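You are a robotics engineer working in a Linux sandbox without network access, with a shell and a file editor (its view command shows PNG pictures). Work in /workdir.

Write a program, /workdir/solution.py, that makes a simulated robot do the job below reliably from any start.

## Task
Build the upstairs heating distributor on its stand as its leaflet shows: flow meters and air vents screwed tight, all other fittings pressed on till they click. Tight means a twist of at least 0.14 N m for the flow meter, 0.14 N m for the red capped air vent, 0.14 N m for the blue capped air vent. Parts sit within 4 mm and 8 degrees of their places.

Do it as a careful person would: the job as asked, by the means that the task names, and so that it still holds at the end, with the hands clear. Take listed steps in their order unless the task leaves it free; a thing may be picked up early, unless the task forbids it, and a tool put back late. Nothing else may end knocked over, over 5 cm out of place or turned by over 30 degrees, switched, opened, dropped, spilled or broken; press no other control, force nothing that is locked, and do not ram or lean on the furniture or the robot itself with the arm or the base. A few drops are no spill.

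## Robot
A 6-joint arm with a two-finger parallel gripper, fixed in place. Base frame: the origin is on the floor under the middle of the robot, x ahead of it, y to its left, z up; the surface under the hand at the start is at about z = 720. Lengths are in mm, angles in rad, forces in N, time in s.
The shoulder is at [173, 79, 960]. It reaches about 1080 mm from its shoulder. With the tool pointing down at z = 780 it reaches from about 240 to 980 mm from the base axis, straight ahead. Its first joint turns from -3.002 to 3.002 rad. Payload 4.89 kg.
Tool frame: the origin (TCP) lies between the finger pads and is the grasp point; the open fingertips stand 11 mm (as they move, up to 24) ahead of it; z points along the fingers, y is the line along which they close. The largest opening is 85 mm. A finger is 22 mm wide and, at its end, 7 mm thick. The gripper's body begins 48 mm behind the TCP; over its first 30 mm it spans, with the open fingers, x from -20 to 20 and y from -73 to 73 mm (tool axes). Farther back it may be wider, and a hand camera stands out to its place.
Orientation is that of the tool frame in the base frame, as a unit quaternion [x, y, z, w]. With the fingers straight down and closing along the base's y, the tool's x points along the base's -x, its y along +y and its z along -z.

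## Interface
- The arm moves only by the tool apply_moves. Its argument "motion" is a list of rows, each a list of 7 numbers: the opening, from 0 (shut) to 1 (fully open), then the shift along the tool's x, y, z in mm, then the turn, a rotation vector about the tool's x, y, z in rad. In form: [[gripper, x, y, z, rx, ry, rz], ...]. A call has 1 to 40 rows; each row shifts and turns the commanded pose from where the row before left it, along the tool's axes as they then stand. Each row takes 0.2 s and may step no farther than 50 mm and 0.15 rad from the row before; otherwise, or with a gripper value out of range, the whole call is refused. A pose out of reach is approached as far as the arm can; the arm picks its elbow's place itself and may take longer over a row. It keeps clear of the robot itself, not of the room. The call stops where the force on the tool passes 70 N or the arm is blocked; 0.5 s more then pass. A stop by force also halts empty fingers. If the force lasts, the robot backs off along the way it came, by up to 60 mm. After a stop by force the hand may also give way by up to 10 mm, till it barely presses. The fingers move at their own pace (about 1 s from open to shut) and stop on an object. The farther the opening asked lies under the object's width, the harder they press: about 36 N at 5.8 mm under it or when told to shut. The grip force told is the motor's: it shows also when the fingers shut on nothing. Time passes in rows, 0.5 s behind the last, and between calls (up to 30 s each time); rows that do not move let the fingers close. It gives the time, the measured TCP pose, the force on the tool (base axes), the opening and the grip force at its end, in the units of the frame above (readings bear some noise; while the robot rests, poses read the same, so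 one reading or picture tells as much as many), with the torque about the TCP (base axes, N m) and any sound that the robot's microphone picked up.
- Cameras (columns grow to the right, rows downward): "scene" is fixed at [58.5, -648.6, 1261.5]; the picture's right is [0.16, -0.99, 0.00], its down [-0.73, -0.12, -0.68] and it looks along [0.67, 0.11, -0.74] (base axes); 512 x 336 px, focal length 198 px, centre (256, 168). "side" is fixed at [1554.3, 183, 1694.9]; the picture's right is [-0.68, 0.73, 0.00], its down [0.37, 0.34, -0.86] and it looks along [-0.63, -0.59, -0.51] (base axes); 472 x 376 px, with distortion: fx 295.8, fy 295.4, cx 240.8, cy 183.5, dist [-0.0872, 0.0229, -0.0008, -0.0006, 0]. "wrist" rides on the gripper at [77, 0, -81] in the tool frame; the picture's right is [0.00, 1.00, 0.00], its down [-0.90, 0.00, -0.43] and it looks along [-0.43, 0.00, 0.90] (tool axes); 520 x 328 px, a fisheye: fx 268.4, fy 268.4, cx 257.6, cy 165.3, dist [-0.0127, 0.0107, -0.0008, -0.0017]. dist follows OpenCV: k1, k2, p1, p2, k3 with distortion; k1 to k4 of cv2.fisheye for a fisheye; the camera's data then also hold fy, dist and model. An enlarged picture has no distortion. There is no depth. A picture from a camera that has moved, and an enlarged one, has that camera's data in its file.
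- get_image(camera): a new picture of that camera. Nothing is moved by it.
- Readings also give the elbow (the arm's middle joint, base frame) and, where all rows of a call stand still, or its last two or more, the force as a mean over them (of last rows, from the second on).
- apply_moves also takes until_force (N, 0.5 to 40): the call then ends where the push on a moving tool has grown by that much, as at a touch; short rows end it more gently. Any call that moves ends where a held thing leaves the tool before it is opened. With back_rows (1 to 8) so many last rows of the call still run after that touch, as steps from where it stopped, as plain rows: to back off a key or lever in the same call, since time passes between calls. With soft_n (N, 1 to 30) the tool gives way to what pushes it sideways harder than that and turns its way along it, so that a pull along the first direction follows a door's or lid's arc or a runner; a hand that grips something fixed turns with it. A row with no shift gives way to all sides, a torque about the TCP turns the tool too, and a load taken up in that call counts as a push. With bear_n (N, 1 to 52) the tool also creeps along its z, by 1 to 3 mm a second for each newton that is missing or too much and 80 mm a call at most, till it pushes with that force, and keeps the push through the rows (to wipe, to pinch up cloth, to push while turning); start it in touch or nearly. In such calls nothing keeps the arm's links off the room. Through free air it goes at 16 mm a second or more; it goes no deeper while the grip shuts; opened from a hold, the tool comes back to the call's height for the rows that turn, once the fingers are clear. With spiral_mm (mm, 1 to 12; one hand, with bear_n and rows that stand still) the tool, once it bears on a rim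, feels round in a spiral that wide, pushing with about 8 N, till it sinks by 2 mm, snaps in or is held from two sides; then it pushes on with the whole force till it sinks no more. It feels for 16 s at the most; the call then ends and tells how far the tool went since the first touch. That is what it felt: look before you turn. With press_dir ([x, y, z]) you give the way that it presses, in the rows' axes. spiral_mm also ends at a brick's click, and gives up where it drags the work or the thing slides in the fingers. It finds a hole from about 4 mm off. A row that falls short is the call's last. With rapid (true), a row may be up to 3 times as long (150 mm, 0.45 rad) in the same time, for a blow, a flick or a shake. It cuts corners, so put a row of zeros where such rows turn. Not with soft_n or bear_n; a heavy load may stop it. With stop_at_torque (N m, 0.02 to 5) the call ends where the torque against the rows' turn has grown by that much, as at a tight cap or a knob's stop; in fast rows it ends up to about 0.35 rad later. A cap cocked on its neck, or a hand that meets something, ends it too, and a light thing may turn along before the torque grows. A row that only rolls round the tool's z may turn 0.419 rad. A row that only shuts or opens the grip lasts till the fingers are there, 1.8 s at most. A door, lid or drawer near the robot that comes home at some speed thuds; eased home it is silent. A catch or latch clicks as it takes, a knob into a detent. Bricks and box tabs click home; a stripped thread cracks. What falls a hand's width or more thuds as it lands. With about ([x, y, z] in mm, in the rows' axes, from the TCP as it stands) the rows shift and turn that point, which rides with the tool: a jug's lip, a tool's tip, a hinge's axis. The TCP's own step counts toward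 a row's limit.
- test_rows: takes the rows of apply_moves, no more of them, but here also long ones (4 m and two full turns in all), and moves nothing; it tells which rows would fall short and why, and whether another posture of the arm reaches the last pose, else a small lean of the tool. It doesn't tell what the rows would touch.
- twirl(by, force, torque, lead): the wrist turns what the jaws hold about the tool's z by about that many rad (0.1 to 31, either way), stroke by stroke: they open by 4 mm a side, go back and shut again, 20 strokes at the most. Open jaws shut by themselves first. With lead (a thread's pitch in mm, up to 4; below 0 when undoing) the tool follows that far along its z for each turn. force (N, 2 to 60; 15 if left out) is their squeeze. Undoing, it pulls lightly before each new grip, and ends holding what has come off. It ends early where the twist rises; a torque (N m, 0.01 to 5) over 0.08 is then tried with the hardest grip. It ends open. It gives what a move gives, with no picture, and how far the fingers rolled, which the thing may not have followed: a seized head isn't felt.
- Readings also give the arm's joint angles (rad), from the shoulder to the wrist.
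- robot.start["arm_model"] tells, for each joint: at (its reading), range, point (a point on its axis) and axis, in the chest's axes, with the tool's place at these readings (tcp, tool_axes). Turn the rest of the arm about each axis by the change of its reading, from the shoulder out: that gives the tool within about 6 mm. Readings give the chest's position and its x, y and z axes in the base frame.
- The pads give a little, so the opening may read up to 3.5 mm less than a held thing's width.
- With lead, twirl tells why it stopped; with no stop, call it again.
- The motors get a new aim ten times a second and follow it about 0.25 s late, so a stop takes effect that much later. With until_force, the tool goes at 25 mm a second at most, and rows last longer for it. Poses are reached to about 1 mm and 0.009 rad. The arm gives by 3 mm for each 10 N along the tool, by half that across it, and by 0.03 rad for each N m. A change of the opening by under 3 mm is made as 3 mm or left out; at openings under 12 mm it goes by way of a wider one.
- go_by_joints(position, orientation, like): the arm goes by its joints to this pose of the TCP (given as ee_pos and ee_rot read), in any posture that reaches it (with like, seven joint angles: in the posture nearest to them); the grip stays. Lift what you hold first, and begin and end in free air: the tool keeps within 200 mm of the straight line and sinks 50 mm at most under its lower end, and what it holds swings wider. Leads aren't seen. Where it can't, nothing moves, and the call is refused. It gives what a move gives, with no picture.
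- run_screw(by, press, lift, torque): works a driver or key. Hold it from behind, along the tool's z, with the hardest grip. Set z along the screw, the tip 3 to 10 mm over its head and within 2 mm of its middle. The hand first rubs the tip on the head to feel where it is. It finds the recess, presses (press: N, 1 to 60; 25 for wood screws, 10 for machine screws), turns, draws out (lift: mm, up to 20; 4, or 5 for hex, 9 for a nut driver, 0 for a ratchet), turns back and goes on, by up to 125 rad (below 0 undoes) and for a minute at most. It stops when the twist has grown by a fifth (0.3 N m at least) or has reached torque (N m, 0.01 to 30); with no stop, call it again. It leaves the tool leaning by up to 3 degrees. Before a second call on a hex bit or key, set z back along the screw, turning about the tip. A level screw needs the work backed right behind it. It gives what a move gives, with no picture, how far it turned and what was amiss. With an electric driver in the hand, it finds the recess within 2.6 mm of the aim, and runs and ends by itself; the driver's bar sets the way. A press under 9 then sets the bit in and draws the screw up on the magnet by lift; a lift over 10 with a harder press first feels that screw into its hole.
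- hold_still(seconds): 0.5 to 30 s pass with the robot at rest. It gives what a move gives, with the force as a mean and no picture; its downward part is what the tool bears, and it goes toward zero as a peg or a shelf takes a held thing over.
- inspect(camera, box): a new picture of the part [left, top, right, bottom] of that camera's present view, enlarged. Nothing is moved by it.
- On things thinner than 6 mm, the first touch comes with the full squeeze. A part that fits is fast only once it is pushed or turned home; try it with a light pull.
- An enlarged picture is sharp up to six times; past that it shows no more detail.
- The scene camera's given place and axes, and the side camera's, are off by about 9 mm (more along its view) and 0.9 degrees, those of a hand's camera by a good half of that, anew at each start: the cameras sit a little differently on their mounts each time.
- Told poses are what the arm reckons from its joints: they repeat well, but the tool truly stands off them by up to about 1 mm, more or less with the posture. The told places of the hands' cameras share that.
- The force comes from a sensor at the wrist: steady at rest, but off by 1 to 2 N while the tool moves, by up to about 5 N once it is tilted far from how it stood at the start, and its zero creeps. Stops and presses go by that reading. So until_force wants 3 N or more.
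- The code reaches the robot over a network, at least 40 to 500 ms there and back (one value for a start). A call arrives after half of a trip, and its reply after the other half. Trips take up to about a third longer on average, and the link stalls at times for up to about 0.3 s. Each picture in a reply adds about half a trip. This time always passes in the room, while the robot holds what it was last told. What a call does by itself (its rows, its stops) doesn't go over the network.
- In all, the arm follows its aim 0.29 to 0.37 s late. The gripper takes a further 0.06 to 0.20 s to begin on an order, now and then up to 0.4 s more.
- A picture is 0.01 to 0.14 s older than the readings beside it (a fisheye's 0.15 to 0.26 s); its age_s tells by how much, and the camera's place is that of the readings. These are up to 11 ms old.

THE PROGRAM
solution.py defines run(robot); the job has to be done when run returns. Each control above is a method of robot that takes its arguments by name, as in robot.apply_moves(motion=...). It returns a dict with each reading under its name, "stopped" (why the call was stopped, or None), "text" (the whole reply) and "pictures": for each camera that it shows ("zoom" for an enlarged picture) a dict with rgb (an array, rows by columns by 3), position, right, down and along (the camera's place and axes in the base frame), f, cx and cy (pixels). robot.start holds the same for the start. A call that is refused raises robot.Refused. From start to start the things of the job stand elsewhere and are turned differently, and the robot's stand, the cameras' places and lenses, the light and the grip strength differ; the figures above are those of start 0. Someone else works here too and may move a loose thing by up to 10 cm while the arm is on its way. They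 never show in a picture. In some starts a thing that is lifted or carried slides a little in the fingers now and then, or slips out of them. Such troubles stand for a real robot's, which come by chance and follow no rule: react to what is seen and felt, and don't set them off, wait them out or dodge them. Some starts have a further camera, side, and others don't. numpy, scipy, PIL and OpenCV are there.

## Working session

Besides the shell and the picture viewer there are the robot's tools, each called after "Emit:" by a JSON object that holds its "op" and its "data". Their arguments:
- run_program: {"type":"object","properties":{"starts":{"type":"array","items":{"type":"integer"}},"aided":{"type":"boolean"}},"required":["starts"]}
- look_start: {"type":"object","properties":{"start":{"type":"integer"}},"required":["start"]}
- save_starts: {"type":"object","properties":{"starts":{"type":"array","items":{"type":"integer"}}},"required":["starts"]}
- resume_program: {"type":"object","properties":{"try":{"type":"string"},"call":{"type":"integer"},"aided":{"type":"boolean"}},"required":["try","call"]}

Start 0 reads:
t: 0.0
ee_pos: [486.5, -374.5, 1055.1]
ee_rot: [-0.001, 1.0, 0.0, 0.0]
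ft_force: [0.0, 0.0, 0.0]
torque: [0.0, 0.0, 0.0]
width: 85.1
finger_force: 0.1
joint angles: [-0.96, 0.161, 0.0, 1.621, 1.782, 1.569, -0.96]
elbow: [104.9, -52.2, 1379.1]
chest position: [0.1, -0.0, 960.1]
chest axes: [[1.0, 0.0, 0.0], [0.0, 1.0, 0.0], [0.0, 0.0, 1.0]]
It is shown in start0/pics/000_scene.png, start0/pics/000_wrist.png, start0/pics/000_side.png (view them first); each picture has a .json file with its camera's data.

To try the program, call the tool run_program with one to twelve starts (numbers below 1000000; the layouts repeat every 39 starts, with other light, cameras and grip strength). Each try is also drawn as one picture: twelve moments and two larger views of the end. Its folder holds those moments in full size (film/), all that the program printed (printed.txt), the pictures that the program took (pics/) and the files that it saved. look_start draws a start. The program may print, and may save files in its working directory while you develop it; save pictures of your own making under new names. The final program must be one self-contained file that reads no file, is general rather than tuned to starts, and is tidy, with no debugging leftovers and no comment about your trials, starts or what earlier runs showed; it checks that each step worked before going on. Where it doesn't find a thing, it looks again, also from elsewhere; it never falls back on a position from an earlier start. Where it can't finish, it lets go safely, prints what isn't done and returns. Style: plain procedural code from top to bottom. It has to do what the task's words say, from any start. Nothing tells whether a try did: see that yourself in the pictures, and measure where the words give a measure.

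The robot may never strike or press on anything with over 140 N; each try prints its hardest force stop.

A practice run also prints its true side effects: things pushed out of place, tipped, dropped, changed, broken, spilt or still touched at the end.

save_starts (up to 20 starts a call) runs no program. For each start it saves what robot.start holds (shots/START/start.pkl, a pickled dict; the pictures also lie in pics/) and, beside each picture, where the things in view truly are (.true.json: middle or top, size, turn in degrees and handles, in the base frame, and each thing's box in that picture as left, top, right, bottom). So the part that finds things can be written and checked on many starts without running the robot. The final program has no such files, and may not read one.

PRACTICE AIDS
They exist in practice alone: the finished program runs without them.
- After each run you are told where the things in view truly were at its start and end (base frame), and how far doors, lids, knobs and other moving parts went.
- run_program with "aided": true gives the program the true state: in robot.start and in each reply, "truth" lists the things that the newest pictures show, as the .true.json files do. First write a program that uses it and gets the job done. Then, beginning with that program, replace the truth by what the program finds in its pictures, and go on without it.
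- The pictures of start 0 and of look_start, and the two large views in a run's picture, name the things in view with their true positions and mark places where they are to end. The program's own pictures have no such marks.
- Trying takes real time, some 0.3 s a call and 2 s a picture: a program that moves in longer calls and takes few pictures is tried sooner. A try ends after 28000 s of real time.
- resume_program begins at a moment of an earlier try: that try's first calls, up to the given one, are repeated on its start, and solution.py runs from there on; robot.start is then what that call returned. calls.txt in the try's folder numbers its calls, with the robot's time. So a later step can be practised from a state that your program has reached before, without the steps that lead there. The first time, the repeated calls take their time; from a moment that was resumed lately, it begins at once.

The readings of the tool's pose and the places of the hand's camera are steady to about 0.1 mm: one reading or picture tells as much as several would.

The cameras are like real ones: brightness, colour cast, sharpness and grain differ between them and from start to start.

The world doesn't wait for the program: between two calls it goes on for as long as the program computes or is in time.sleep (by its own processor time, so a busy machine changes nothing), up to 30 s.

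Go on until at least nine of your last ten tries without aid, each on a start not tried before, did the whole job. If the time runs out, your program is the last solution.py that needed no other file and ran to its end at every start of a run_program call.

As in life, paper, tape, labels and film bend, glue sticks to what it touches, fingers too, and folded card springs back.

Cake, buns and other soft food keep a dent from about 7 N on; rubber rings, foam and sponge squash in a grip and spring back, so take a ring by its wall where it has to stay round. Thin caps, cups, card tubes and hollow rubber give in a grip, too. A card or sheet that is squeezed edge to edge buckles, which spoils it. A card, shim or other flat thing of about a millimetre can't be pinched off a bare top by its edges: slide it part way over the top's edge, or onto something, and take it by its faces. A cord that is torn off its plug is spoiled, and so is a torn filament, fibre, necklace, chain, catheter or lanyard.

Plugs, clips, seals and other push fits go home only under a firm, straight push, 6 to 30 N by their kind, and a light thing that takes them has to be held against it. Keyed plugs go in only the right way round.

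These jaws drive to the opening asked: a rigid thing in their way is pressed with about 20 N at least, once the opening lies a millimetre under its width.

```bash
cd /workdir; ls -laR . | head -50; cat start0/pics/*.json; nproc; free -g; python3 -V
```

```text
.:
total 16
drwxr-xr-x  4 agent agent 4096 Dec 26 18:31 .
drwxr-xr-x 22 root  root  4096 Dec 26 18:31 ..
drwxr-xr-x  2 agent agent 4096 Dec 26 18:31 pics
drwxr-xr-x  3 agent agent 4096 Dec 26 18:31 start0

./pics:
total 8
drwxr-xr-x 2 agent agent 4096 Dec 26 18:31 .
drwxr-xr-x 4 agent agent 4096 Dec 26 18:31 ..

./start0:
total 12
drwxr-xr-x 3 agent agent 4096 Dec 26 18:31 .
drwxr-xr-x 4 agent agent 4096 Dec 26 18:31 ..
drwxr-xr-x 2 agent agent 4096 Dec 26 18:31 pics

./start0/pics:
total 908
drwxr-xr-x 2 agent agent   4096 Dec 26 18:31 .
drwxr-xr-x 3 agent agent   4096 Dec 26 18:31 ..
-rw-r--r-- 1 agent agent    195 Jan  1  1970 000_scene.json
-rw-r--r-- 1 agent agent 337061 Jan  1  1970 000_scene.png
-rw-r--r-- 1 agent agent    276 Jan  1  1970 000_side.json
-rw-r--r-- 1 agent agent 280878 Jan  1  1970 000_side.png
-rw-r--r-- 1 agent agent    268 Jan  1  1970 000_wrist.json
-rw-r--r-- 1 agent agent 284435 Jan  1  1970 000_wrist.png
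{"position": [58.5, -648.6, 1261.5], "right": [0.1611, -0.9869, 0.0], "down": [-0.728, -0.1188, -0.6752], "along": [0.6664, 0.1088, -0.7376], "f": 198.4, "cx": 256.0, "cy": 168.0, "age_s": 0.101}{"position": [1554.3, 183.0, 1694.9], "right": [-0.6788, 0.7343, 0.0], "down": [0.3711, 0.343, -0.8629], "along": [-0.6337, -0.5857, -0.5053], "f": 295.8, "cx": 240.8, "cy": 183.5, "fy": 295.4, "dist": [-0.0872, 0.0229, -0.0008, -0.0006, 0], "model": "radial", "age_s": 0.081}{"position": [409.3, -374.3, 1136.9], "right": [0.0001, 1.0, 0.0014], "down": [0.9028, -0.0006, 0.43], "along": [0.43, 0.0013, -0.9028], "f": 268.4, "cx": 257.6, "cy": 165.3, "fy": 268.4, "dist": [-0.0127, 0.0107, -0.0008, -0.0017], "model": "fisheye", "age_s": 0.182}2
               total        used        free      shared  buff/cache   available
Mem:               3           0           3           0           0           3
Swap:              0           0           0
Python 3.13.15
```

View /workdir/start0/pics/000_scene.png

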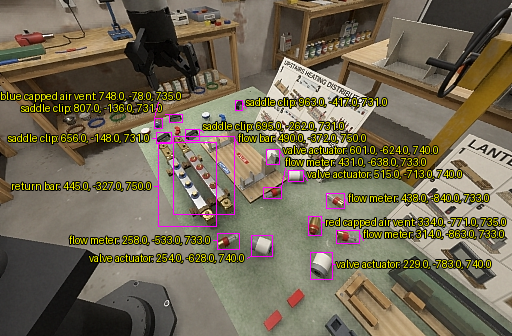

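View /workdir/start0/pics/000_wrist.png

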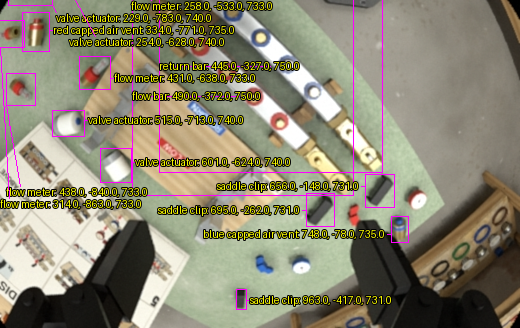

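View /workdir/start0/pics/000_side.png

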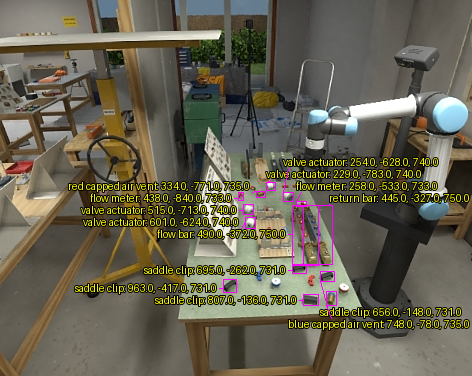

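Emit:
{"op": "save_starts", "data": {"starts": [0,1,2,3,4,5,6,7,8,9,10,11,12,13,14,15,16,17,18,19]}}

```text
shots/0: start.pkl, pics/000_scene.true.json, pics/000_wrist.true.json, pics/000_side.true.json
shots/1: start.pkl, pics/000_scene.true.json, pics/000_wrist.true.json, pics/000_side.true.json
shots/2: start.pkl, pics/000_scene.true.json, pics/000_wrist.true.json, pics/000_side.true.json
shots/3: start.pkl, pics/000_scene.true.json, pics/000_wrist.true.json, pics/000_side.true.json
shots/4: start.pkl, pics/000_scene.true.json, pics/000_wrist.true.json, pics/000_side.true.json
shots/5: start.pkl, pics/000_scene.true.json, pics/000_wrist.true.json, pics/000_side.true.json
shots/6: start.pkl, pics/000_scene.true.json, pics/000_wrist.true.json, pics/000_side.true.json
shots/7: start.pkl, pics/000_scene.true.json, pics/000_wrist.true.json, pics/000_side.true.json
shots/8: start.pkl, pics/000_scene.true.json, pics/000_wrist.true.json, pics/000_side.true.json
shots/9: start.pkl, pics/000_scene.true.json, pics/000_wrist.true.json, pics/000_side.true.json
shots/10: start.pkl, pics/000_scene.true.json, pics/000_wrist.true.json, pics/000_side.true.json
shots/11: start.pkl, pics/000_scene.true.json, pics/000_wrist.true.json, pics/000_side.true.json
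shots/12: start.pkl, pics/000_scene.true.json, pics/000_wrist.true.json, pics/000_side.true.json
shots/13: start.pkl, pics/000_scene.true.json, pics/000_wrist.true.json, pics/000_side.true.json
shots/14: start.pkl, pics/000_scene.true.json, pics/000_wrist.true.json, pics/000_side.true.json
shots/15: start.pkl, pics/000_scene.true.json, pics/000_wrist.true.json, pics/000_side.true.json
shots/16: start.pkl, pics/000_scene.true.json, pics/000_wrist.true.json, pics/000_side.true.json
shots/17: start.pkl, pics/000_scene.true.json, pics/000_wrist.true.json, pics/000_side.true.json
shots/18: start.pkl, pics/000_scene.true.json, pics/000_wrist.true.json, pics/000_side.true.json
shots/19: start.pkl, pics/000_scene.true.json, pics/000_wrist.true.json, pics/000_side.true.json
```

Emit:
{"op": "look_start", "data": {"start": 1}}

```text
t: 0.0
ee_pos: [377.7, -407.8, 1009.9]
ee_rot: [-0.001, 1.0, 0.0, 0.0]
ft_force: [0.0, 0.0, 0.0]
torque: [0.0, 0.0, 0.0]
width: 85.2
finger_force: 0.0
joint angles: [-1.171, 0.07, 0.0, 1.843, 1.915, 1.571, -1.173]
elbow: [78.1, -25.0, 1384.2]
chest position: [-0.0, -0.0, 960.0]
chest axes: [[1.0, 0.0002, 0.0], [-0.0002, 1.0, 0.0], [0.0, 0.0, 1.0]]
pictures: runs/002_start1/pics/000_scene.png, runs/002_start1/pics/000_wrist.png, runs/002_start1/pics/000_side.png
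```

```bash
cd /workdir; ls -R shots/0; cat shots/0/pics/000_scene.true.json; echo; python3 -c "
import pickle
d=pickle.load(open('shots/0/start.pkl','rb'))
for k,v in d.items():
    if k=='pictures':
        for c,p in v.items(): print(c,{a:(b if a!='rgb' else b.shape) for a,b in p.items()})
    else: print(k,v)
"; pip list 2>/dev/null; which gcc g++ cc clang
```

```text
shots/0:
pics
start.pkl

shots/0/pics:
000_scene.json
000_scene.png
000_scene.true.json
000_side.json
000_side.png
000_side.true.json
000_wrist.json
000_wrist.png
000_wrist.true.json
{"time_s": 0.0, "things": [{"name": "flow bar", "centre": [490.0, -372.0, 750.0], "size": [417.0, 41.0, 58.0], "yaw": -135.0, "tilt": 0, "foot_top_z": [721.0, 779.0], "box": [173, 136, 234, 214]}, {"name": "return bar", "centre": [445.0, -327.0, 750.0], "size": [417.0, 41.0, 58.0], "yaw": -135.0, "tilt": 0, "foot_top_z": [721.0, 779.0], "box": [158, 142, 216, 226]}, {"name": "saddle clip", "centre": [963.0, -417.0, 731.0], "size": [20.0, 55.0, 23.0], "yaw": 85.0, "tilt": 0, "foot_top_z": [720.0, 743.0], "box": [235, 100, 242, 110]}, {"name": "saddle clip", "centre": [695.0, -262.0, 731.0], "size": [20.0, 55.0, 23.0], "yaw": 60.0, "tilt": 0, "foot_top_z": [720.0, 743.0], "box": [185, 129, 199, 140]}, {"name": "saddle clip", "centre": [807.0, -136.0, 731.0], "size": [20.0, 55.0, 23.0], "yaw": 30.0, "tilt": 0, "foot_top_z": [720.0, 743.0], "box": [169, 114, 182, 122]}, {"name": "saddle clip", "centre": [656.0, -148.0, 731.0], "size": [20.0, 55.0, 23.0], "yaw": -117.0, "tilt": 0, "foot_top_z": [720.0, 743.0], "box": [156, 132, 171, 143]}, {"name": "flow meter", "centre": [431.0, -638.0, 733.0], "size": [26.0, 26.0, 58.0], "yaw": 122.0, "tilt": 91, "foot_top_z": [719.0, 746.0], "box": [263, 187, 281, 198]}, {"name": "flow meter",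 "centre": [438.0, -840.0, 733.0], "size": [26.0, 26.0, 58.0], "yaw": 52.0, "tilt": 91, "foot_top_z": [719.0, 746.0], "box": [326, 193, 344, 208]}, {"name": "flow meter", "centre": [258.0, -533.0, 733.0], "size": [26.0, 26.0, 58.0], "yaw": -52.0, "tilt": 91, "foot_top_z": [719.0, 746.0], "box": [217, 233, 239, 249]}, {"name": "flow meter", "centre": [314.0, -863.0, 733.0], "size": [26.0, 26.0, 58.0], "yaw": -97.0, "tilt": 91, "foot_top_z": [719.0, 746.0], "box": [336, 230, 359, 243]}, {"name": "red capped air vent", "centre": [334.0, -771.0, 735.0], "size": [30.0, 30.0, 50.0], "yaw": 165.0, "tilt": 91, "foot_top_z": [720.0, 750.0], "box": [308, 216, 321, 235]}, {"name": "blue capped air vent", "centre": [748.0, -78.0, 735.0], "size": [30.0, 30.0, 50.0], "yaw": -161.0, "tilt": 91, "foot_top_z": [720.0, 750.0], "box": [154, 118, 162, 128]}, {"name": "valve actuator", "centre": [515.0, -713.0, 740.0], "size": [40.0, 40.0, 51.0], "yaw": 95.0, "tilt": 91, "foot_top_z": [719.0, 760.0], "box": [288, 170, 303, 181]}, {"name": "valve actuator", "centre": [229.0, -783.0, 740.0], "size": [40.0, 40.0, 51.0], "yaw": -26.0, "tilt": 91, "foot_top_z": [719.0, 760.0], "box": [310, 252, 332, 279]}, {"name": "valve actuator", "centre": [601.0, -624.0, 740.0], "size": [40.0, 40.0, 51.0], "yaw": 24.0, "tilt": 91, "foot_top_z": [719.0, 760.0], "box": [266, 149, 279, 164]}, {"name": "valve actuator", "centre": [254.0, -628.0, 740.0], "size": [40.0, 40.0, 51.0], "yaw": -104.0, "tilt": 91, "foot_top_z": [719.0, 760.0], "box": [251, 235, 272, 256]}]}
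stopped None
text t: 0.0
ee_pos: [486.5, -374.5, 1055.1]
ee_rot: [-0.001, 1.0, 0.0, 0.0]
ft_force: [0.0, 0.0, 0.0]
torque: [0.0, 0.0, 0.0]
width: 85.1
finger_force: 0.1
joint angles: [-0.96, 0.161, 0.0, 1.621, 1.782, 1.569, -0.96]
elbow: [104.9, -52.2, 1379.1]
chest position: [0.1, -0.0, 960.1]
chest axes: [[1.0, 0.0, 0.0], [0.0, 1.0, 0.0], [0.0, 0.0, 1.0]]
t 0.0
ee_pos [486.5, -374.5, 1055.1]
ee_rot [-0.001, 1.0, 0.0, 0.0]
ft_force [0.0, 0.0, 0.0]
torque [0.0, 0.0, 0.0]
width 85.1
finger_force 0.1
joint angles [-0.96, 0.161, 0.0, 1.621, 1.782, 1.569, -0.96]
elbow [104.9, -52.2, 1379.1]
chest position [0.1, -0.0, 960.1]
chest axes [[1.0, 0.0, 0.0], [0.0, 1.0, 0.0], [0.0, 0.0, 1.0]]
scene {'position': array([  58.5, -648.6, 1261.5]), 'right': array([ 0.1611, -0.9869,  0.    ]), 'down': array([-0.728 , -0.1188, -0.6752]), 'along': array([ 0.6664,  0.1088, -0.7376]), 'f': 198.4, 'cx': 256.0, 'cy': 168.0, 'age_s': 0.101, 'rgb': (336, 512, 3)}
wrist {'position': array([ 409.3, -374.3, 1136.9]), 'right': array([1.0e-04, 1.0e+00, 1.4e-03]), 'down': array([ 9.028e-01, -6.000e-04,  4.300e-01]), 'along': array([ 0.43  ,  0.0013, -0.9028]), 'f': 268.4, 'cx': 257.6, 'cy': 165.3, 'fy': 268.4, 'dist': array([-0.0127,  0.0107, -0.0008, -0.0017]), 'model': 'fisheye', 'age_s': 0.182, 'rgb': (328, 520, 3)}
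side {'position': array([1554.3,  183. , 1694.9]), 'right': array([-0.6788,  0.7343,  0.    ]), 'down': array([ 0.3711,  0.343 , -0.8629]), 'along': array([-0.6337, -0.5857, -0.5053]), 'f': 295.8, 'cx': 240.8, 'cy': 183.5, 'fy': 295.4, 'dist': array([-0.0872,  0.0229, -0.0008, -0.0006,  0.    ]), 'model': 'radial', 'age_s': 0.081, 'rgb': (376, 472, 3)}
arm_model {'at': [-0.95941, 0.16127, 0.0, 1.62089, 1.78216, 1.56992, -0.96063], 'range': [[-2.96706, 2.96706], [-1.65806, 1.95477], [0.0, 0.0], [0.03491, 2.86234], [-1.15192, 4.76475], [-2.96706, 2.96706], [-3.05433, 3.05433]], 'point': [[60.0, 0.0, 0.0], [173.0, 79.2, 0.0], [173.0, 79.2, 0.0], [104.9, -51.9, 419.5], [324.9, -365.7, 337.2], [428.9, -292.8, 337.2], [486.4, -374.6, 237.2]], 'axis': [[0.0, 0.0, 1.0], [0.8188, 0.574, 0.0], [0.0, 0.0, 0.0], [0.8188, 0.574, 0.0], [-0.8188, -0.574, 0.0], [-0.574, 0.8188, 0.0], [0.0007, 0.0005, -1.0]], 'slides': [False, False, False, False, False, False, False], 'tcp': [486.5, -374.6, 95.2], 'tool_axes': [[-1.0, -0.0012, -0.0007], [-0.0012, 1.0, 0.0005], [0.0007, 0.0005, -1.0]]}which: no gcc in (/usr/local/sbin:/usr/local/bin:/usr/sbin:/usr/bin:/sbin:/bin)
which: no g++ in (/usr/local/sbin:/usr/local/bin:/usr/sbin:/usr/bin:/sbin:/bin)
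which: no cc in (/usr/local/sbin:/usr/local/bin:/usr/sbin:/usr/bin:/sbin:/bin)
which: no clang in (/usr/local/sbin:/usr/local/bin:/usr/sbin:/usr/bin:/sbin:/bin)
```

View /workdir/runs/002_start1/pics/000_scene.png

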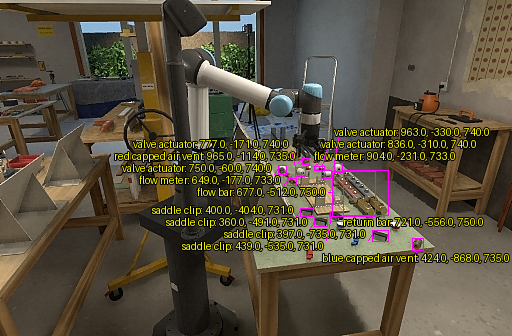

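```bash
cd /workdir; mkdir -p dev view; cat > dev/mont.py <<'E'
import pickle, numpy as np, cv2, sys
def load(s): return pickle.load(open(f'/workdir/shots/{s}/start.pkl','rb'))
if __name__=='__main__':
    for g in range(0,20,4):
        rows=[]
        for s in range(g,g+4):
            d=load(s); ims=[]
            for c in ['scene','wrist','side']:
                im=np.zeros((400,600,3),np.uint8)
                if c in d['pictures']:
                    r=d['pictures'][c]['rgb']; r=r[:400,:600]; im[:r.shape[0],:r.shape[1]]=r[...,::-1]
                ims.append(im)
            rows.append(np.hstack(ims))
        cv2.imwrite(f'/workdir/view/m{g}.png',np.vstack(rows))
    for s in range(20):
        d=load(s)
        print(s,d['ee_pos'],d['ee_rot'],d['chest position'],d['chest axes'][0],[(c,p['rgb'].shape[:2],p['f'],p.get('model'),p['position'].tolist()) for c,p in d['pictures'].items()])
E
python3 dev/mont.py; python3 -c "
import importlib.metadata as m
print([ (d.name,d.version) for d in m.distributions()])"
```

```text
0 [486.5, -374.5, 1055.1] [-0.001, 1.0, 0.0, 0.0] [0.1, -0.0, 960.1] [1.0, 0.0, 0.0] [('scene', (336, 512), 198.4, None, [58.5, -648.6, 1261.5]), ('wrist', (328, 520), 268.4, 'fisheye', [409.3, -374.3, 1136.9]), ('side', (376, 472), 295.8, 'radial', [1554.3, 183.0, 1694.9])]
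1 [377.7, -407.8, 1009.9] [-0.001, 1.0, 0.0, 0.0] [-0.0, -0.0, 960.0] [1.0, 0.0002, 0.0] [('scene', (336, 512), 305.0, None, [-745.2, -946.9, 1475.6]), ('wrist', (328, 520), 268.4, 'fisheye', [300.4, -407.9, 1091.9]), ('side', (376, 472), 425.9, 'radial', [897.6, -1461.4, 1473.5])]
2 [609.9, 33.4, 1063.3] [0.0, 1.0, 0.0, 0.0] [0.1, 0.0, 960.1] [1.0, 0.0002, 0.0] [('scene', (336, 512), 422.5, None, [-850.9, -1227.9, 1570.5]), ('wrist', (328, 520), 268.4, 'fisheye', [533.1, 33.0, 1145.3]), ('side', (376, 472), 420.2, 'radial', [950.3, -1423.8, 1509.8])]
3 [556.5, -30.1, 1005.1] [0.0, 1.0, 0.0, -0.001] [-0.0, 0.1, 960.1] [1.0, 0.0002, 0.0] [('scene', (336, 512), 290.7, None, [-876.5, -753.3, 2024.7]), ('wrist', (328, 520), 268.4, 'fisheye', [479.4, -30.2, 1086.9]), ('side', (376, 472), 470.4, 'radial', [692.4, -1326.9, 2021.6])]
4 [534.4, 123.4, 1063.1] [0.0, 1.0, 0.0, 0.0] [0.0, -0.0, 960.1] [1.0, 0.0004, 0.0] [('scene', (336, 512), 364.3, None, [1518.3, 1391.8, 2130.5]), ('wrist', (328, 520), 268.4, 'fisheye', [457.2, 123.1, 1145.0]), ('side', (376, 472), 470.4, 'radial', [-41.4, 529.5, 1478.0])]
5 [559.3, 39.3, 1018.5] [0.0, 1.0, 0.0, 0.0] [0.0, 0.2, 959.9] [1.0, 0.0, 0.0] [('scene', (336, 512), 205.7, None, [226.9, -644.6, 1261.8]), ('wrist', (328, 520), 268.4, 'fisheye', [482.1, 39.6, 1100.3]), ('side', (376, 472), 308.7, 'radial', [-106.4, -1317.3, 2057.8])]
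6 [476.2, -301.5, 1057.0] [0.0, 1.0, 0.0, 0.0] [0.0, 0.1, 960.0] [1.0, 0.0, 0.0] [('scene', (336, 512), 461.6, None, [1294.4, -1498.5, 1602.5]), ('wrist', (328, 520), 268.4, 'fisheye', [399.2, -301.8, 1139.0]), ('side', (376, 472), 470.4, 'radial', [-670.4, -1811.7, 1744.0])]
7 [527.8, 139.0, 1073.4] [0.0, 1.0, 0.0, 0.001] [-0.1, 0.1, 960.1] [1.0, 0.0, 0.0] [('scene', (336, 512), 461.6, None, [628.2, -2074.2, 1786.7]), ('wrist', (328, 520), 268.4, 'fisheye', [451.1, 138.8, 1155.3]), ('side', (376, 472), 470.4, 'radial', [743.0, -1349.1, 1639.0])]
8 [332.9, -459.0, 1070.2] [-0.001, 1.0, 0.0, 0.0] [-0.0, -0.0, 960.2] [1.0, 0.0002, 0.0] [('scene', (336, 512), 461.6, None, [1171.2, -1185.5, 2252.5]), ('wrist', (328, 520), 268.4, 'fisheye', [256.3, -458.8, 1152.2]), ('side', (376, 472), 187.4, 'radial', [5561.5, 2821.3, 2259.1])]
9 [567.2, -224.7, 1086.7] [-0.001, 1.0, 0.0, 0.0] [-0.1, -0.2, 959.9] [1.0, 0.0002, 0.0] [('scene', (336, 512), 291.1, None, [-826.5, -788.0, 1882.4]), ('wrist', (328, 520), 268.4, 'fisheye', [489.2, -224.6, 1168.4]), ('side', (376, 472), 470.4, 'radial', [758.1, -1343.8, 1879.1])]
10 [336.2, -280.2, 1007.3] [-0.001, 1.0, 0.001, -0.001] [-0.0, 0.1, 960.1] [1.0, 0.0002, 0.0] [('scene', (336, 512), 461.6, None, [1000.5, -1400.8, 1591.5]), ('wrist', (328, 520), 268.4, 'fisheye', [259.4, -280.7, 1089.1]), ('side', (376, 472), 378.8, 'radial', [-806.0, -1209.4, 1658.4])]
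11 [610.1, -64.9, 1051.1] [0.0, 1.0, 0.0, 0.0] [0.1, 0.1, 959.9] [1.0, 0.0002, 0.0] [('scene', (336, 512), 171.6, None, [221.0, -644.6, 1259.4]), ('wrist', (328, 520), 268.4, 'fisheye', [532.9, -64.8, 1132.7]), ('side', (376, 472), 397.9, 'radial', [-525.4, -1623.4, 2033.0])]
12 [243.9, -411.5, 1029.0] [0.0, 1.0, -0.001, 0.0] [-0.1, -0.0, 960.0] [1.0, 0.0, 0.0] [('scene', (336, 512), 194.5, None, [226.6, -646.0, 1260.9]), ('wrist', (328, 520), 268.4, 'fisheye', [167.2, -411.9, 1110.9]), ('side', (376, 472), 241.1, 'radial', [-139.3, -942.2, 2109.7])]
13 [362.4, -489.7, 1008.1] [0.0, 1.0, 0.0, 0.0] [0.1, 0.0, 960.0] [1.0, 0.0002, 0.0] [('scene', (336, 512), 461.6, None, [1442.2, -1273.5, 1965.7]), ('wrist', (328, 520), 268.4, 'fisheye', [285.6, -489.3, 1089.6]), ('side', (376, 472), 385.5, 'radial', [-476.3, -1590.2, 2169.9])]
14 [211.7, -431.1, 1017.5] [0.0, 1.0, -0.001, 0.0] [-0.0, 0.1, 960.1] [1.0, 0.0, 0.0] [('scene', (336, 512), 461.6, None, [236.8, -1576.0, 1466.2]), ('wrist', (328, 520), 268.4, 'fisheye', [134.5, -430.6, 1099.7]), ('side', (376, 472), 252.5, 'radial', [-1441.1, -768.5, 1468.8])]
15 [539.9, 94.3, 1056.1] [0.002, 1.0, 0.0, 0.0] [0.0, -0.1, 960.0] [1.0, 0.0002, 0.0] [('scene', (336, 512), 461.6, None, [767.2, -1146.6, 2273.1]), ('wrist', (328, 520), 268.4, 'fisheye', [463.1, 94.7, 1137.8]), ('side', (376, 472), 470.4, 'radial', [642.8, -2015.8, 1925.6])]
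16 [560.6, -1.0, 1082.6] [0.0, 1.0, 0.0, 0.0] [0.1, -0.2, 960.1] [1.0, 0.0, 0.0] [('scene', (336, 512), 445.0, None, [266.0, -1184.2, 1486.4]), ('wrist', (328, 520), 268.4, 'fisheye', [483.8, -1.3, 1164.3]), ('side', (376, 472), 470.4, 'radial', [70.6, -1896.5, 1609.8])]
17 [642.1, 26.5, 1083.9] [0.001, 1.0, 0.0, -0.001] [-0.0, 0.1, 960.0] [1.0, 0.0, 0.0] [('scene', (336, 512), 367.4, None, [1781.1, -1691.0, 2129.9]), ('wrist', (328, 520), 268.4, 'fisheye', [565.3, 26.7, 1165.6]), ('side', (376, 472), 339.9, 'radial', [-125.7, -1841.2, 2244.2])]
18 [472.3, -323.9, 1041.2] [0.0, 1.0, 0.0, 0.0] [-0.0, 0.0, 960.0] [1.0, 0.0, 0.0] [('scene', (336, 512), 383.0, None, [1428.0, 1554.7, 1952.9]), ('wrist', (328, 520), 268.4, 'fisheye', [395.6, -323.6, 1122.8]), ('side', (376, 472), 470.4, 'radial', [4.7, 464.2, 2154.7])]
19 [516.9, -143.1, 1008.3] [0.0, 1.0, 0.0, 0.0] [-0.0, 0.1, 959.9] [1.0, 0.0002, 0.0] [('scene', (336, 512), 461.6, None, [1294.2, -1483.9, 1666.4]), ('wrist', (328, 520), 268.4, 'fisheye', [439.8, -142.9, 1090.0]), ('side', (376, 472), 470.4, 'radial', [-660.4, -1786.6, 1819.6])]
[('opencv-python-headless', '4.12.0.88'), ('PyOpenGL', '3.1.10'), ('scipy', '1.16.1'), ('pillow', '12.3.0'), ('fsspec', '2024.12.0'), ('numpy', '2.3.5'), ('absl-py', '2.2.2'), ('glfw', '2.10.0'), ('mujoco', '3.10.0'), ('etils', '1.12.0'), ('typing_extensions', '4.15.0'), ('importlib_resources', '6.4.4'), ('zipp', '3.21.0')]
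```

View /workdir/view/m0.png

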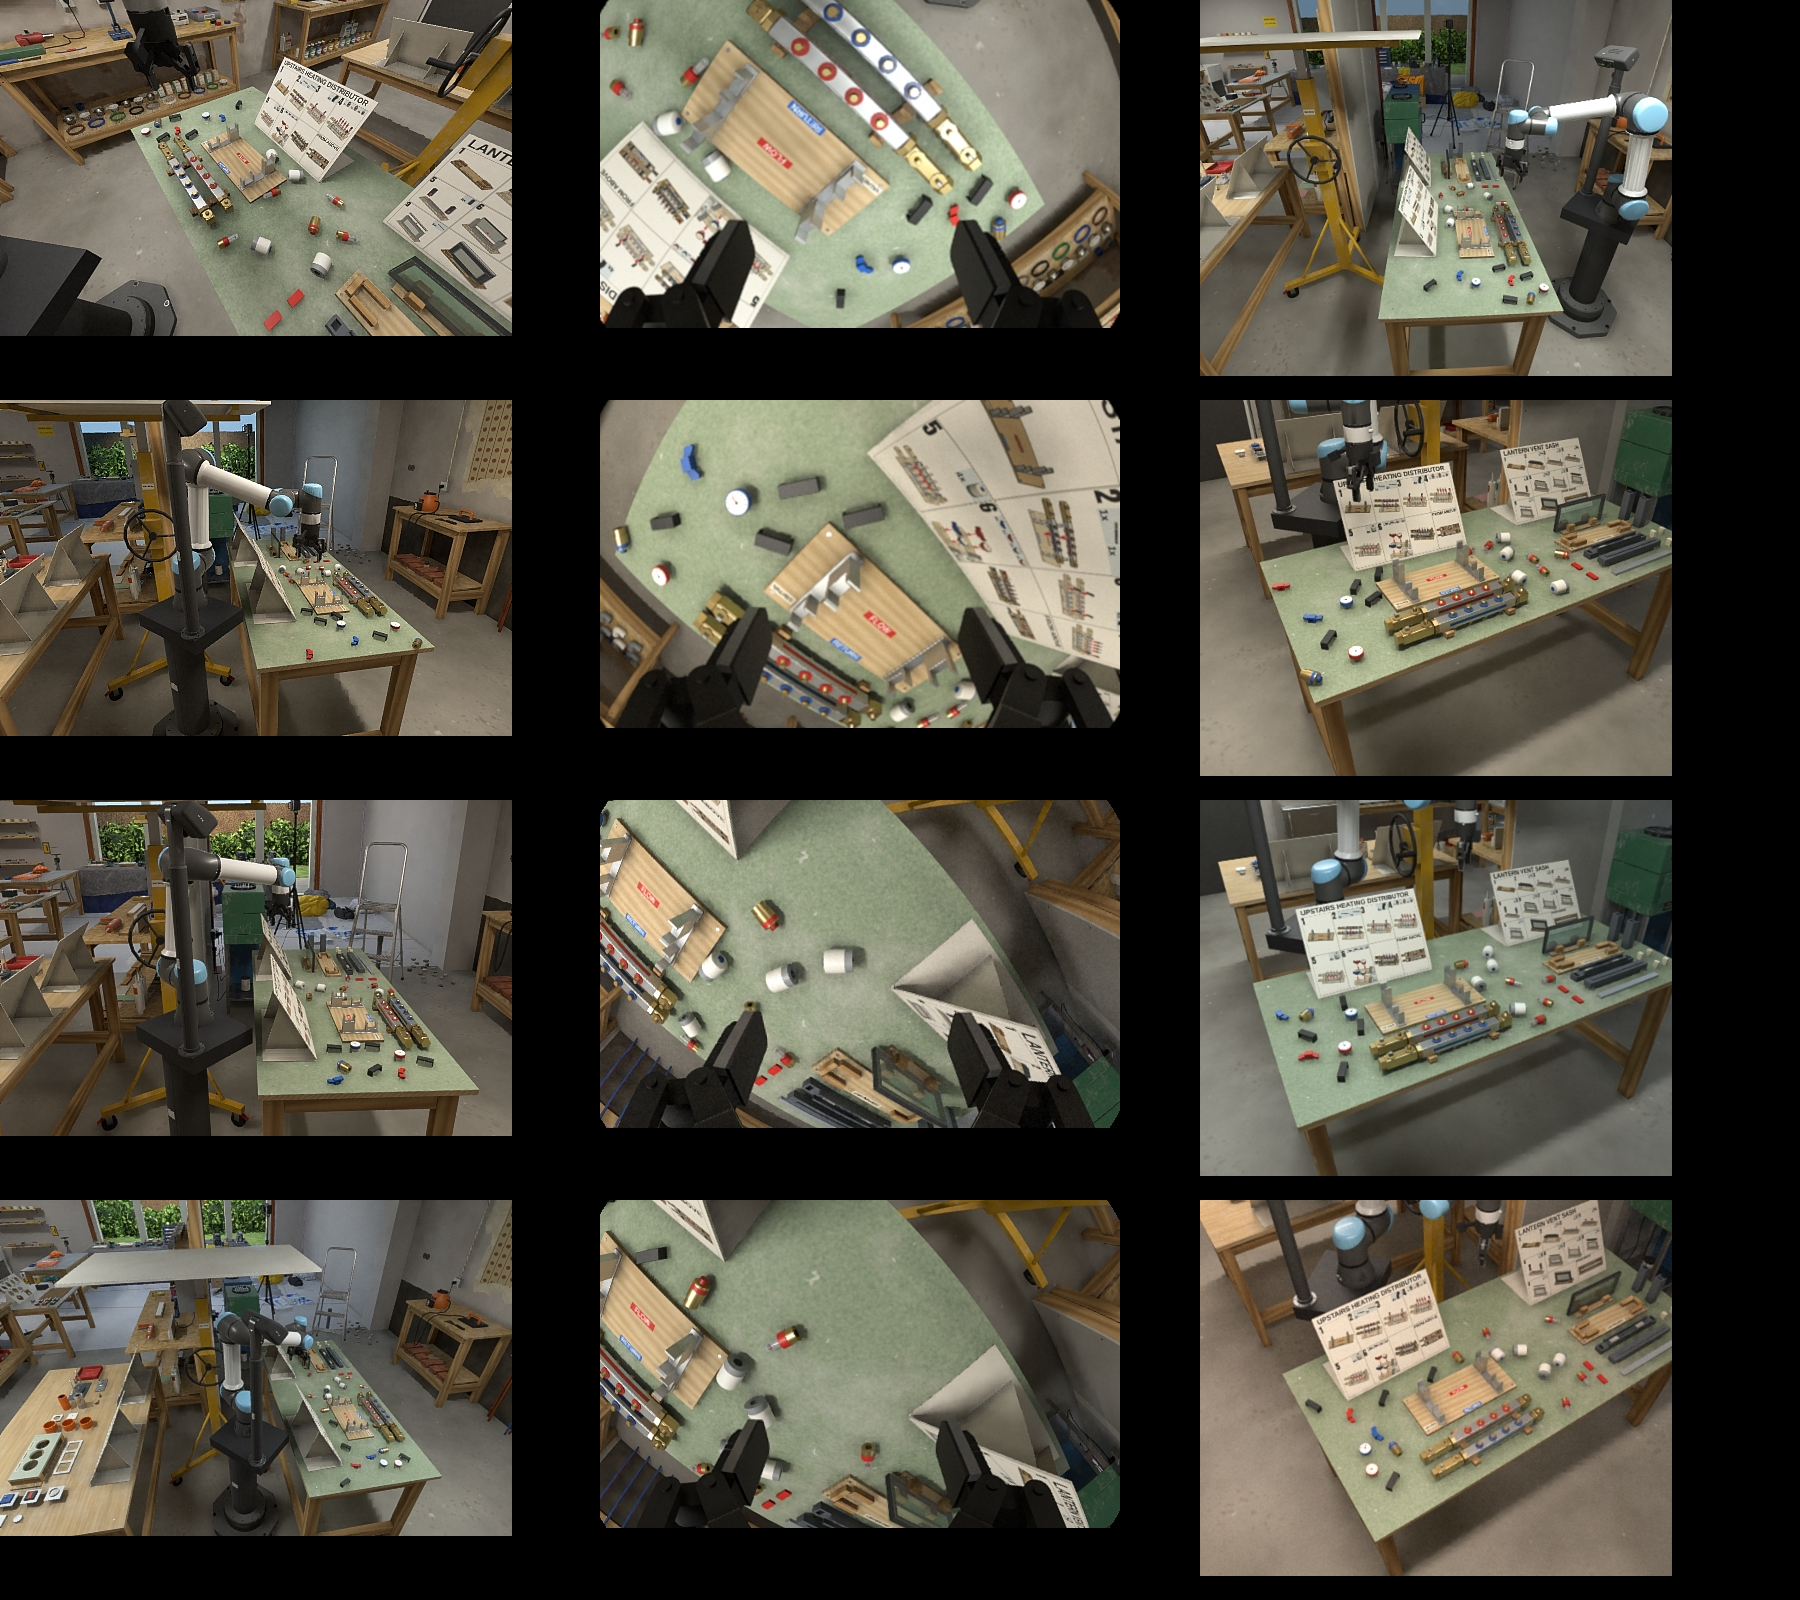

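View /workdir/view/m4.png

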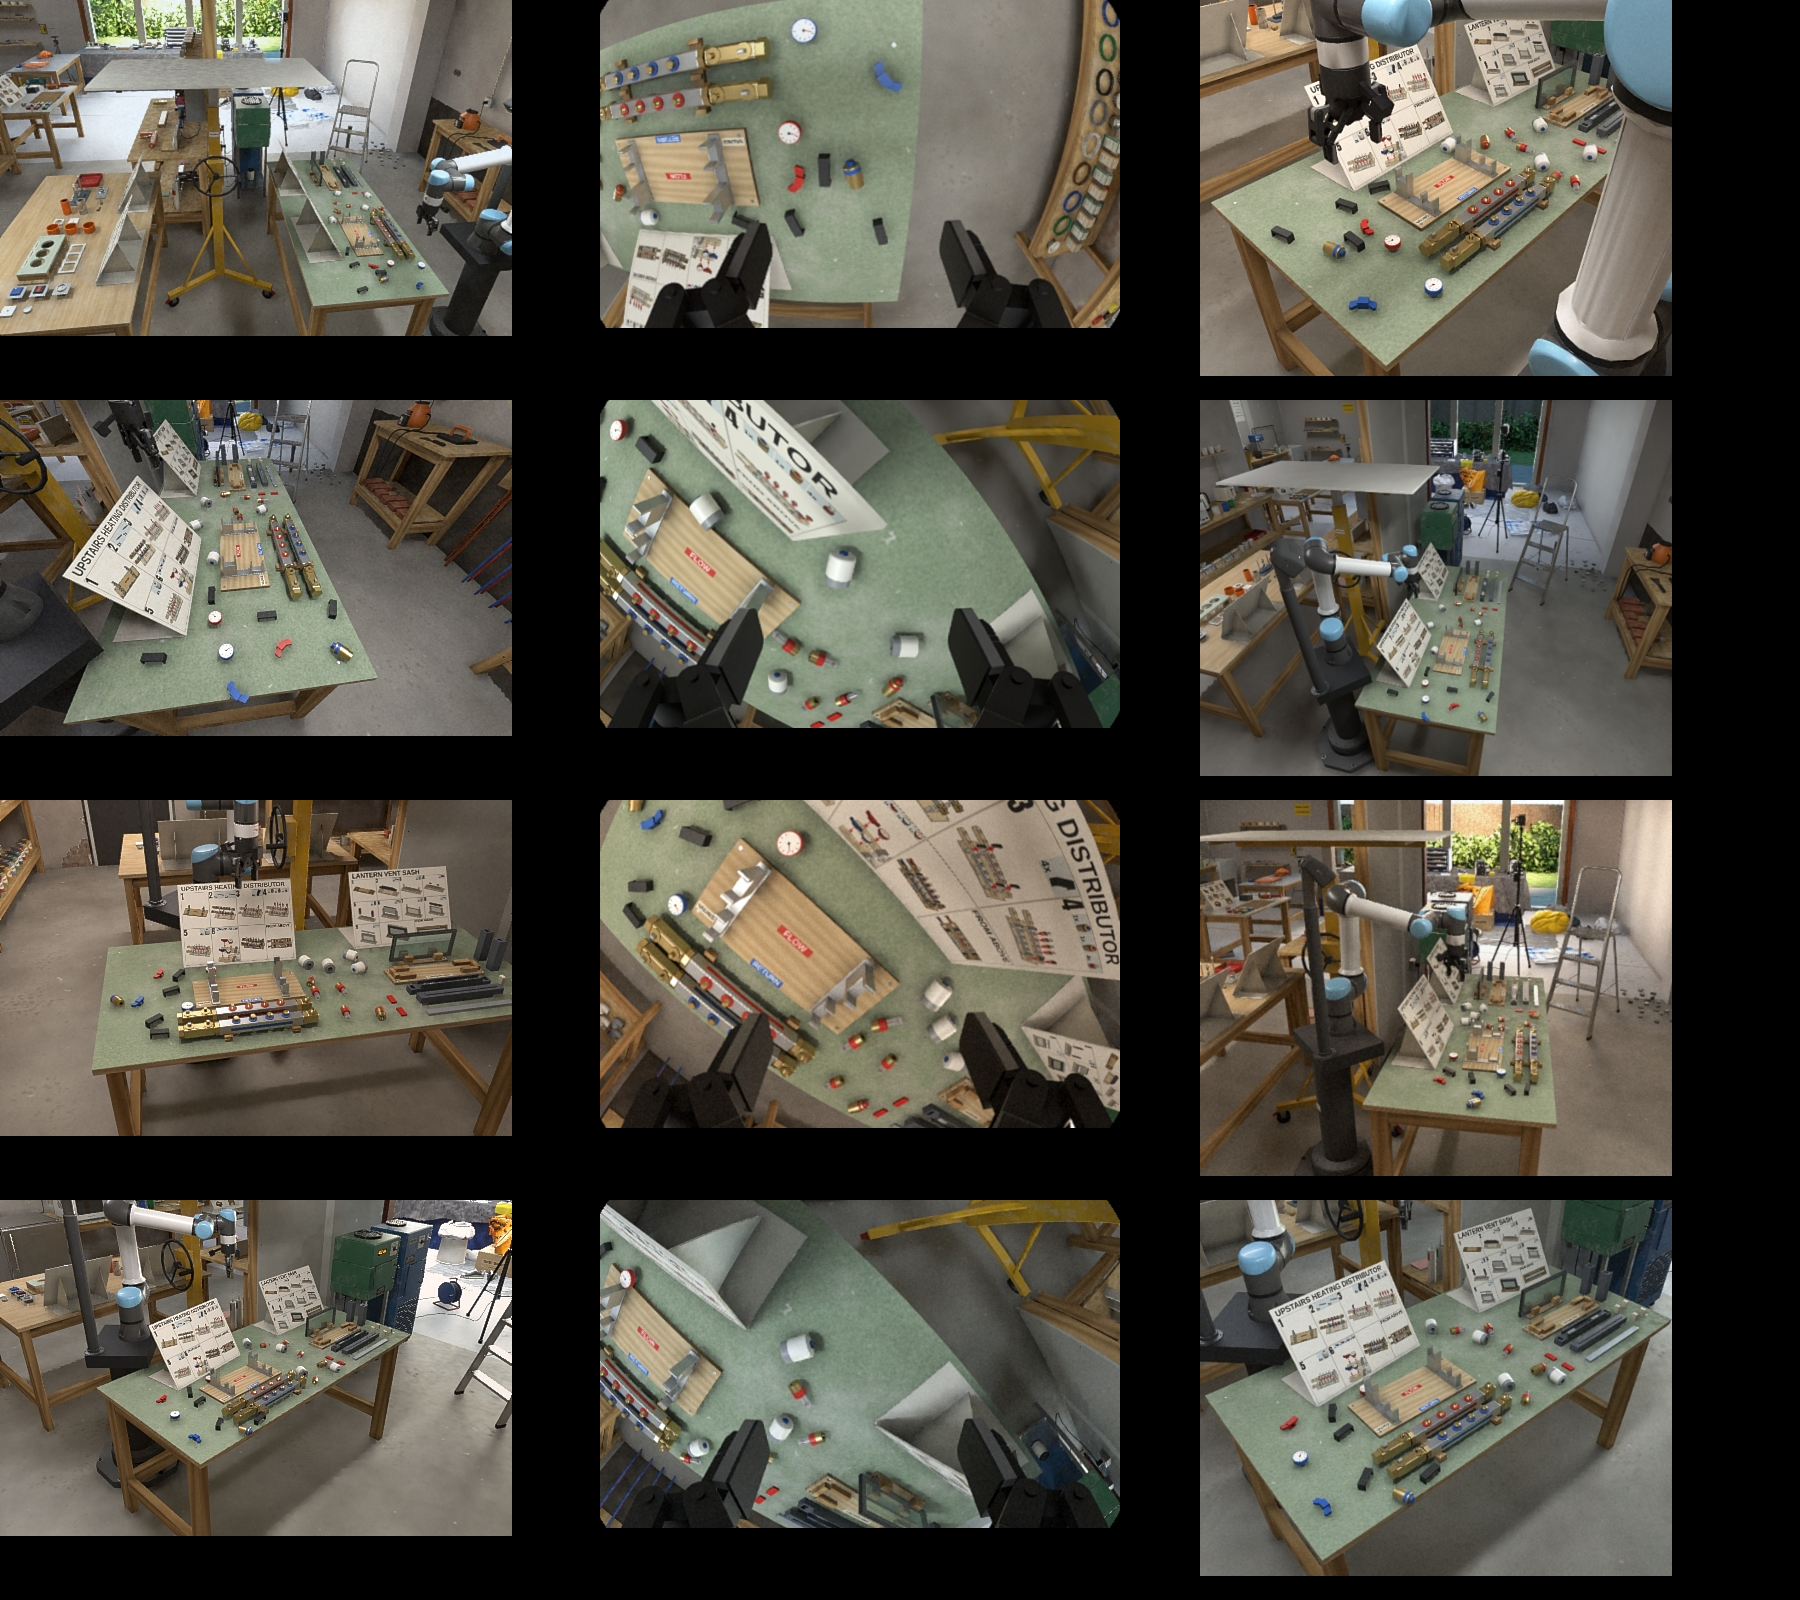

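Emit:
{"op": "save_starts", "data": {"starts": [20,21,22,23,24,25,26,27,28,29,30,31,32,33,34,35,36,37,38]}}

```text
shots/20: start.pkl, pics/000_scene.true.json, pics/000_wrist.true.json, pics/000_side.true.json
shots/21: start.pkl, pics/000_scene.true.json, pics/000_wrist.true.json
shots/22: start.pkl, pics/000_scene.true.json, pics/000_wrist.true.json, pics/000_side.true.json
shots/23: start.pkl, pics/000_scene.true.json, pics/000_wrist.true.json, pics/000_side.true.json
shots/24: start.pkl, pics/000_scene.true.json, pics/000_wrist.true.json, pics/000_side.true.json
shots/25: start.pkl, pics/000_scene.true.json, pics/000_wrist.true.json, pics/000_side.true.json
shots/26: start.pkl, pics/000_scene.true.json, pics/000_wrist.true.json, pics/000_side.true.json
shots/27: start.pkl, pics/000_scene.true.json, pics/000_wrist.true.json, pics/000_side.true.json
shots/28: start.pkl, pics/000_scene.true.json, pics/000_wrist.true.json, pics/000_side.true.json
shots/29: start.pkl, pics/000_scene.true.json, pics/000_wrist.true.json, pics/000_side.true.json
shots/30: start.pkl, pics/000_scene.true.json, pics/000_wrist.true.json, pics/000_side.true.json
shots/31: start.pkl, pics/000_scene.true.json, pics/000_wrist.true.json, pics/000_side.true.json
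shots/32: start.pkl, pics/000_scene.true.json, pics/000_wrist.true.json, pics/000_side.true.json
shots/33: start.pkl, pics/000_scene.true.json, pics/000_wrist.true.json, pics/000_side.true.json
shots/34: start.pkl, pics/000_scene.true.json, pics/000_wrist.true.json, pics/000_side.true.json
shots/35: start.pkl, pics/000_scene.true.json, pics/000_wrist.true.json, pics/000_side.true.json
shots/36: start.pkl, pics/000_scene.true.json, pics/000_wrist.true.json, pics/000_side.true.json
shots/37: start.pkl, pics/000_scene.true.json, pics/000_wrist.true.json, pics/000_side.true.json
shots/38: start.pkl, pics/000_scene.true.json, pics/000_wrist.true.json, pics/000_side.true.json
```

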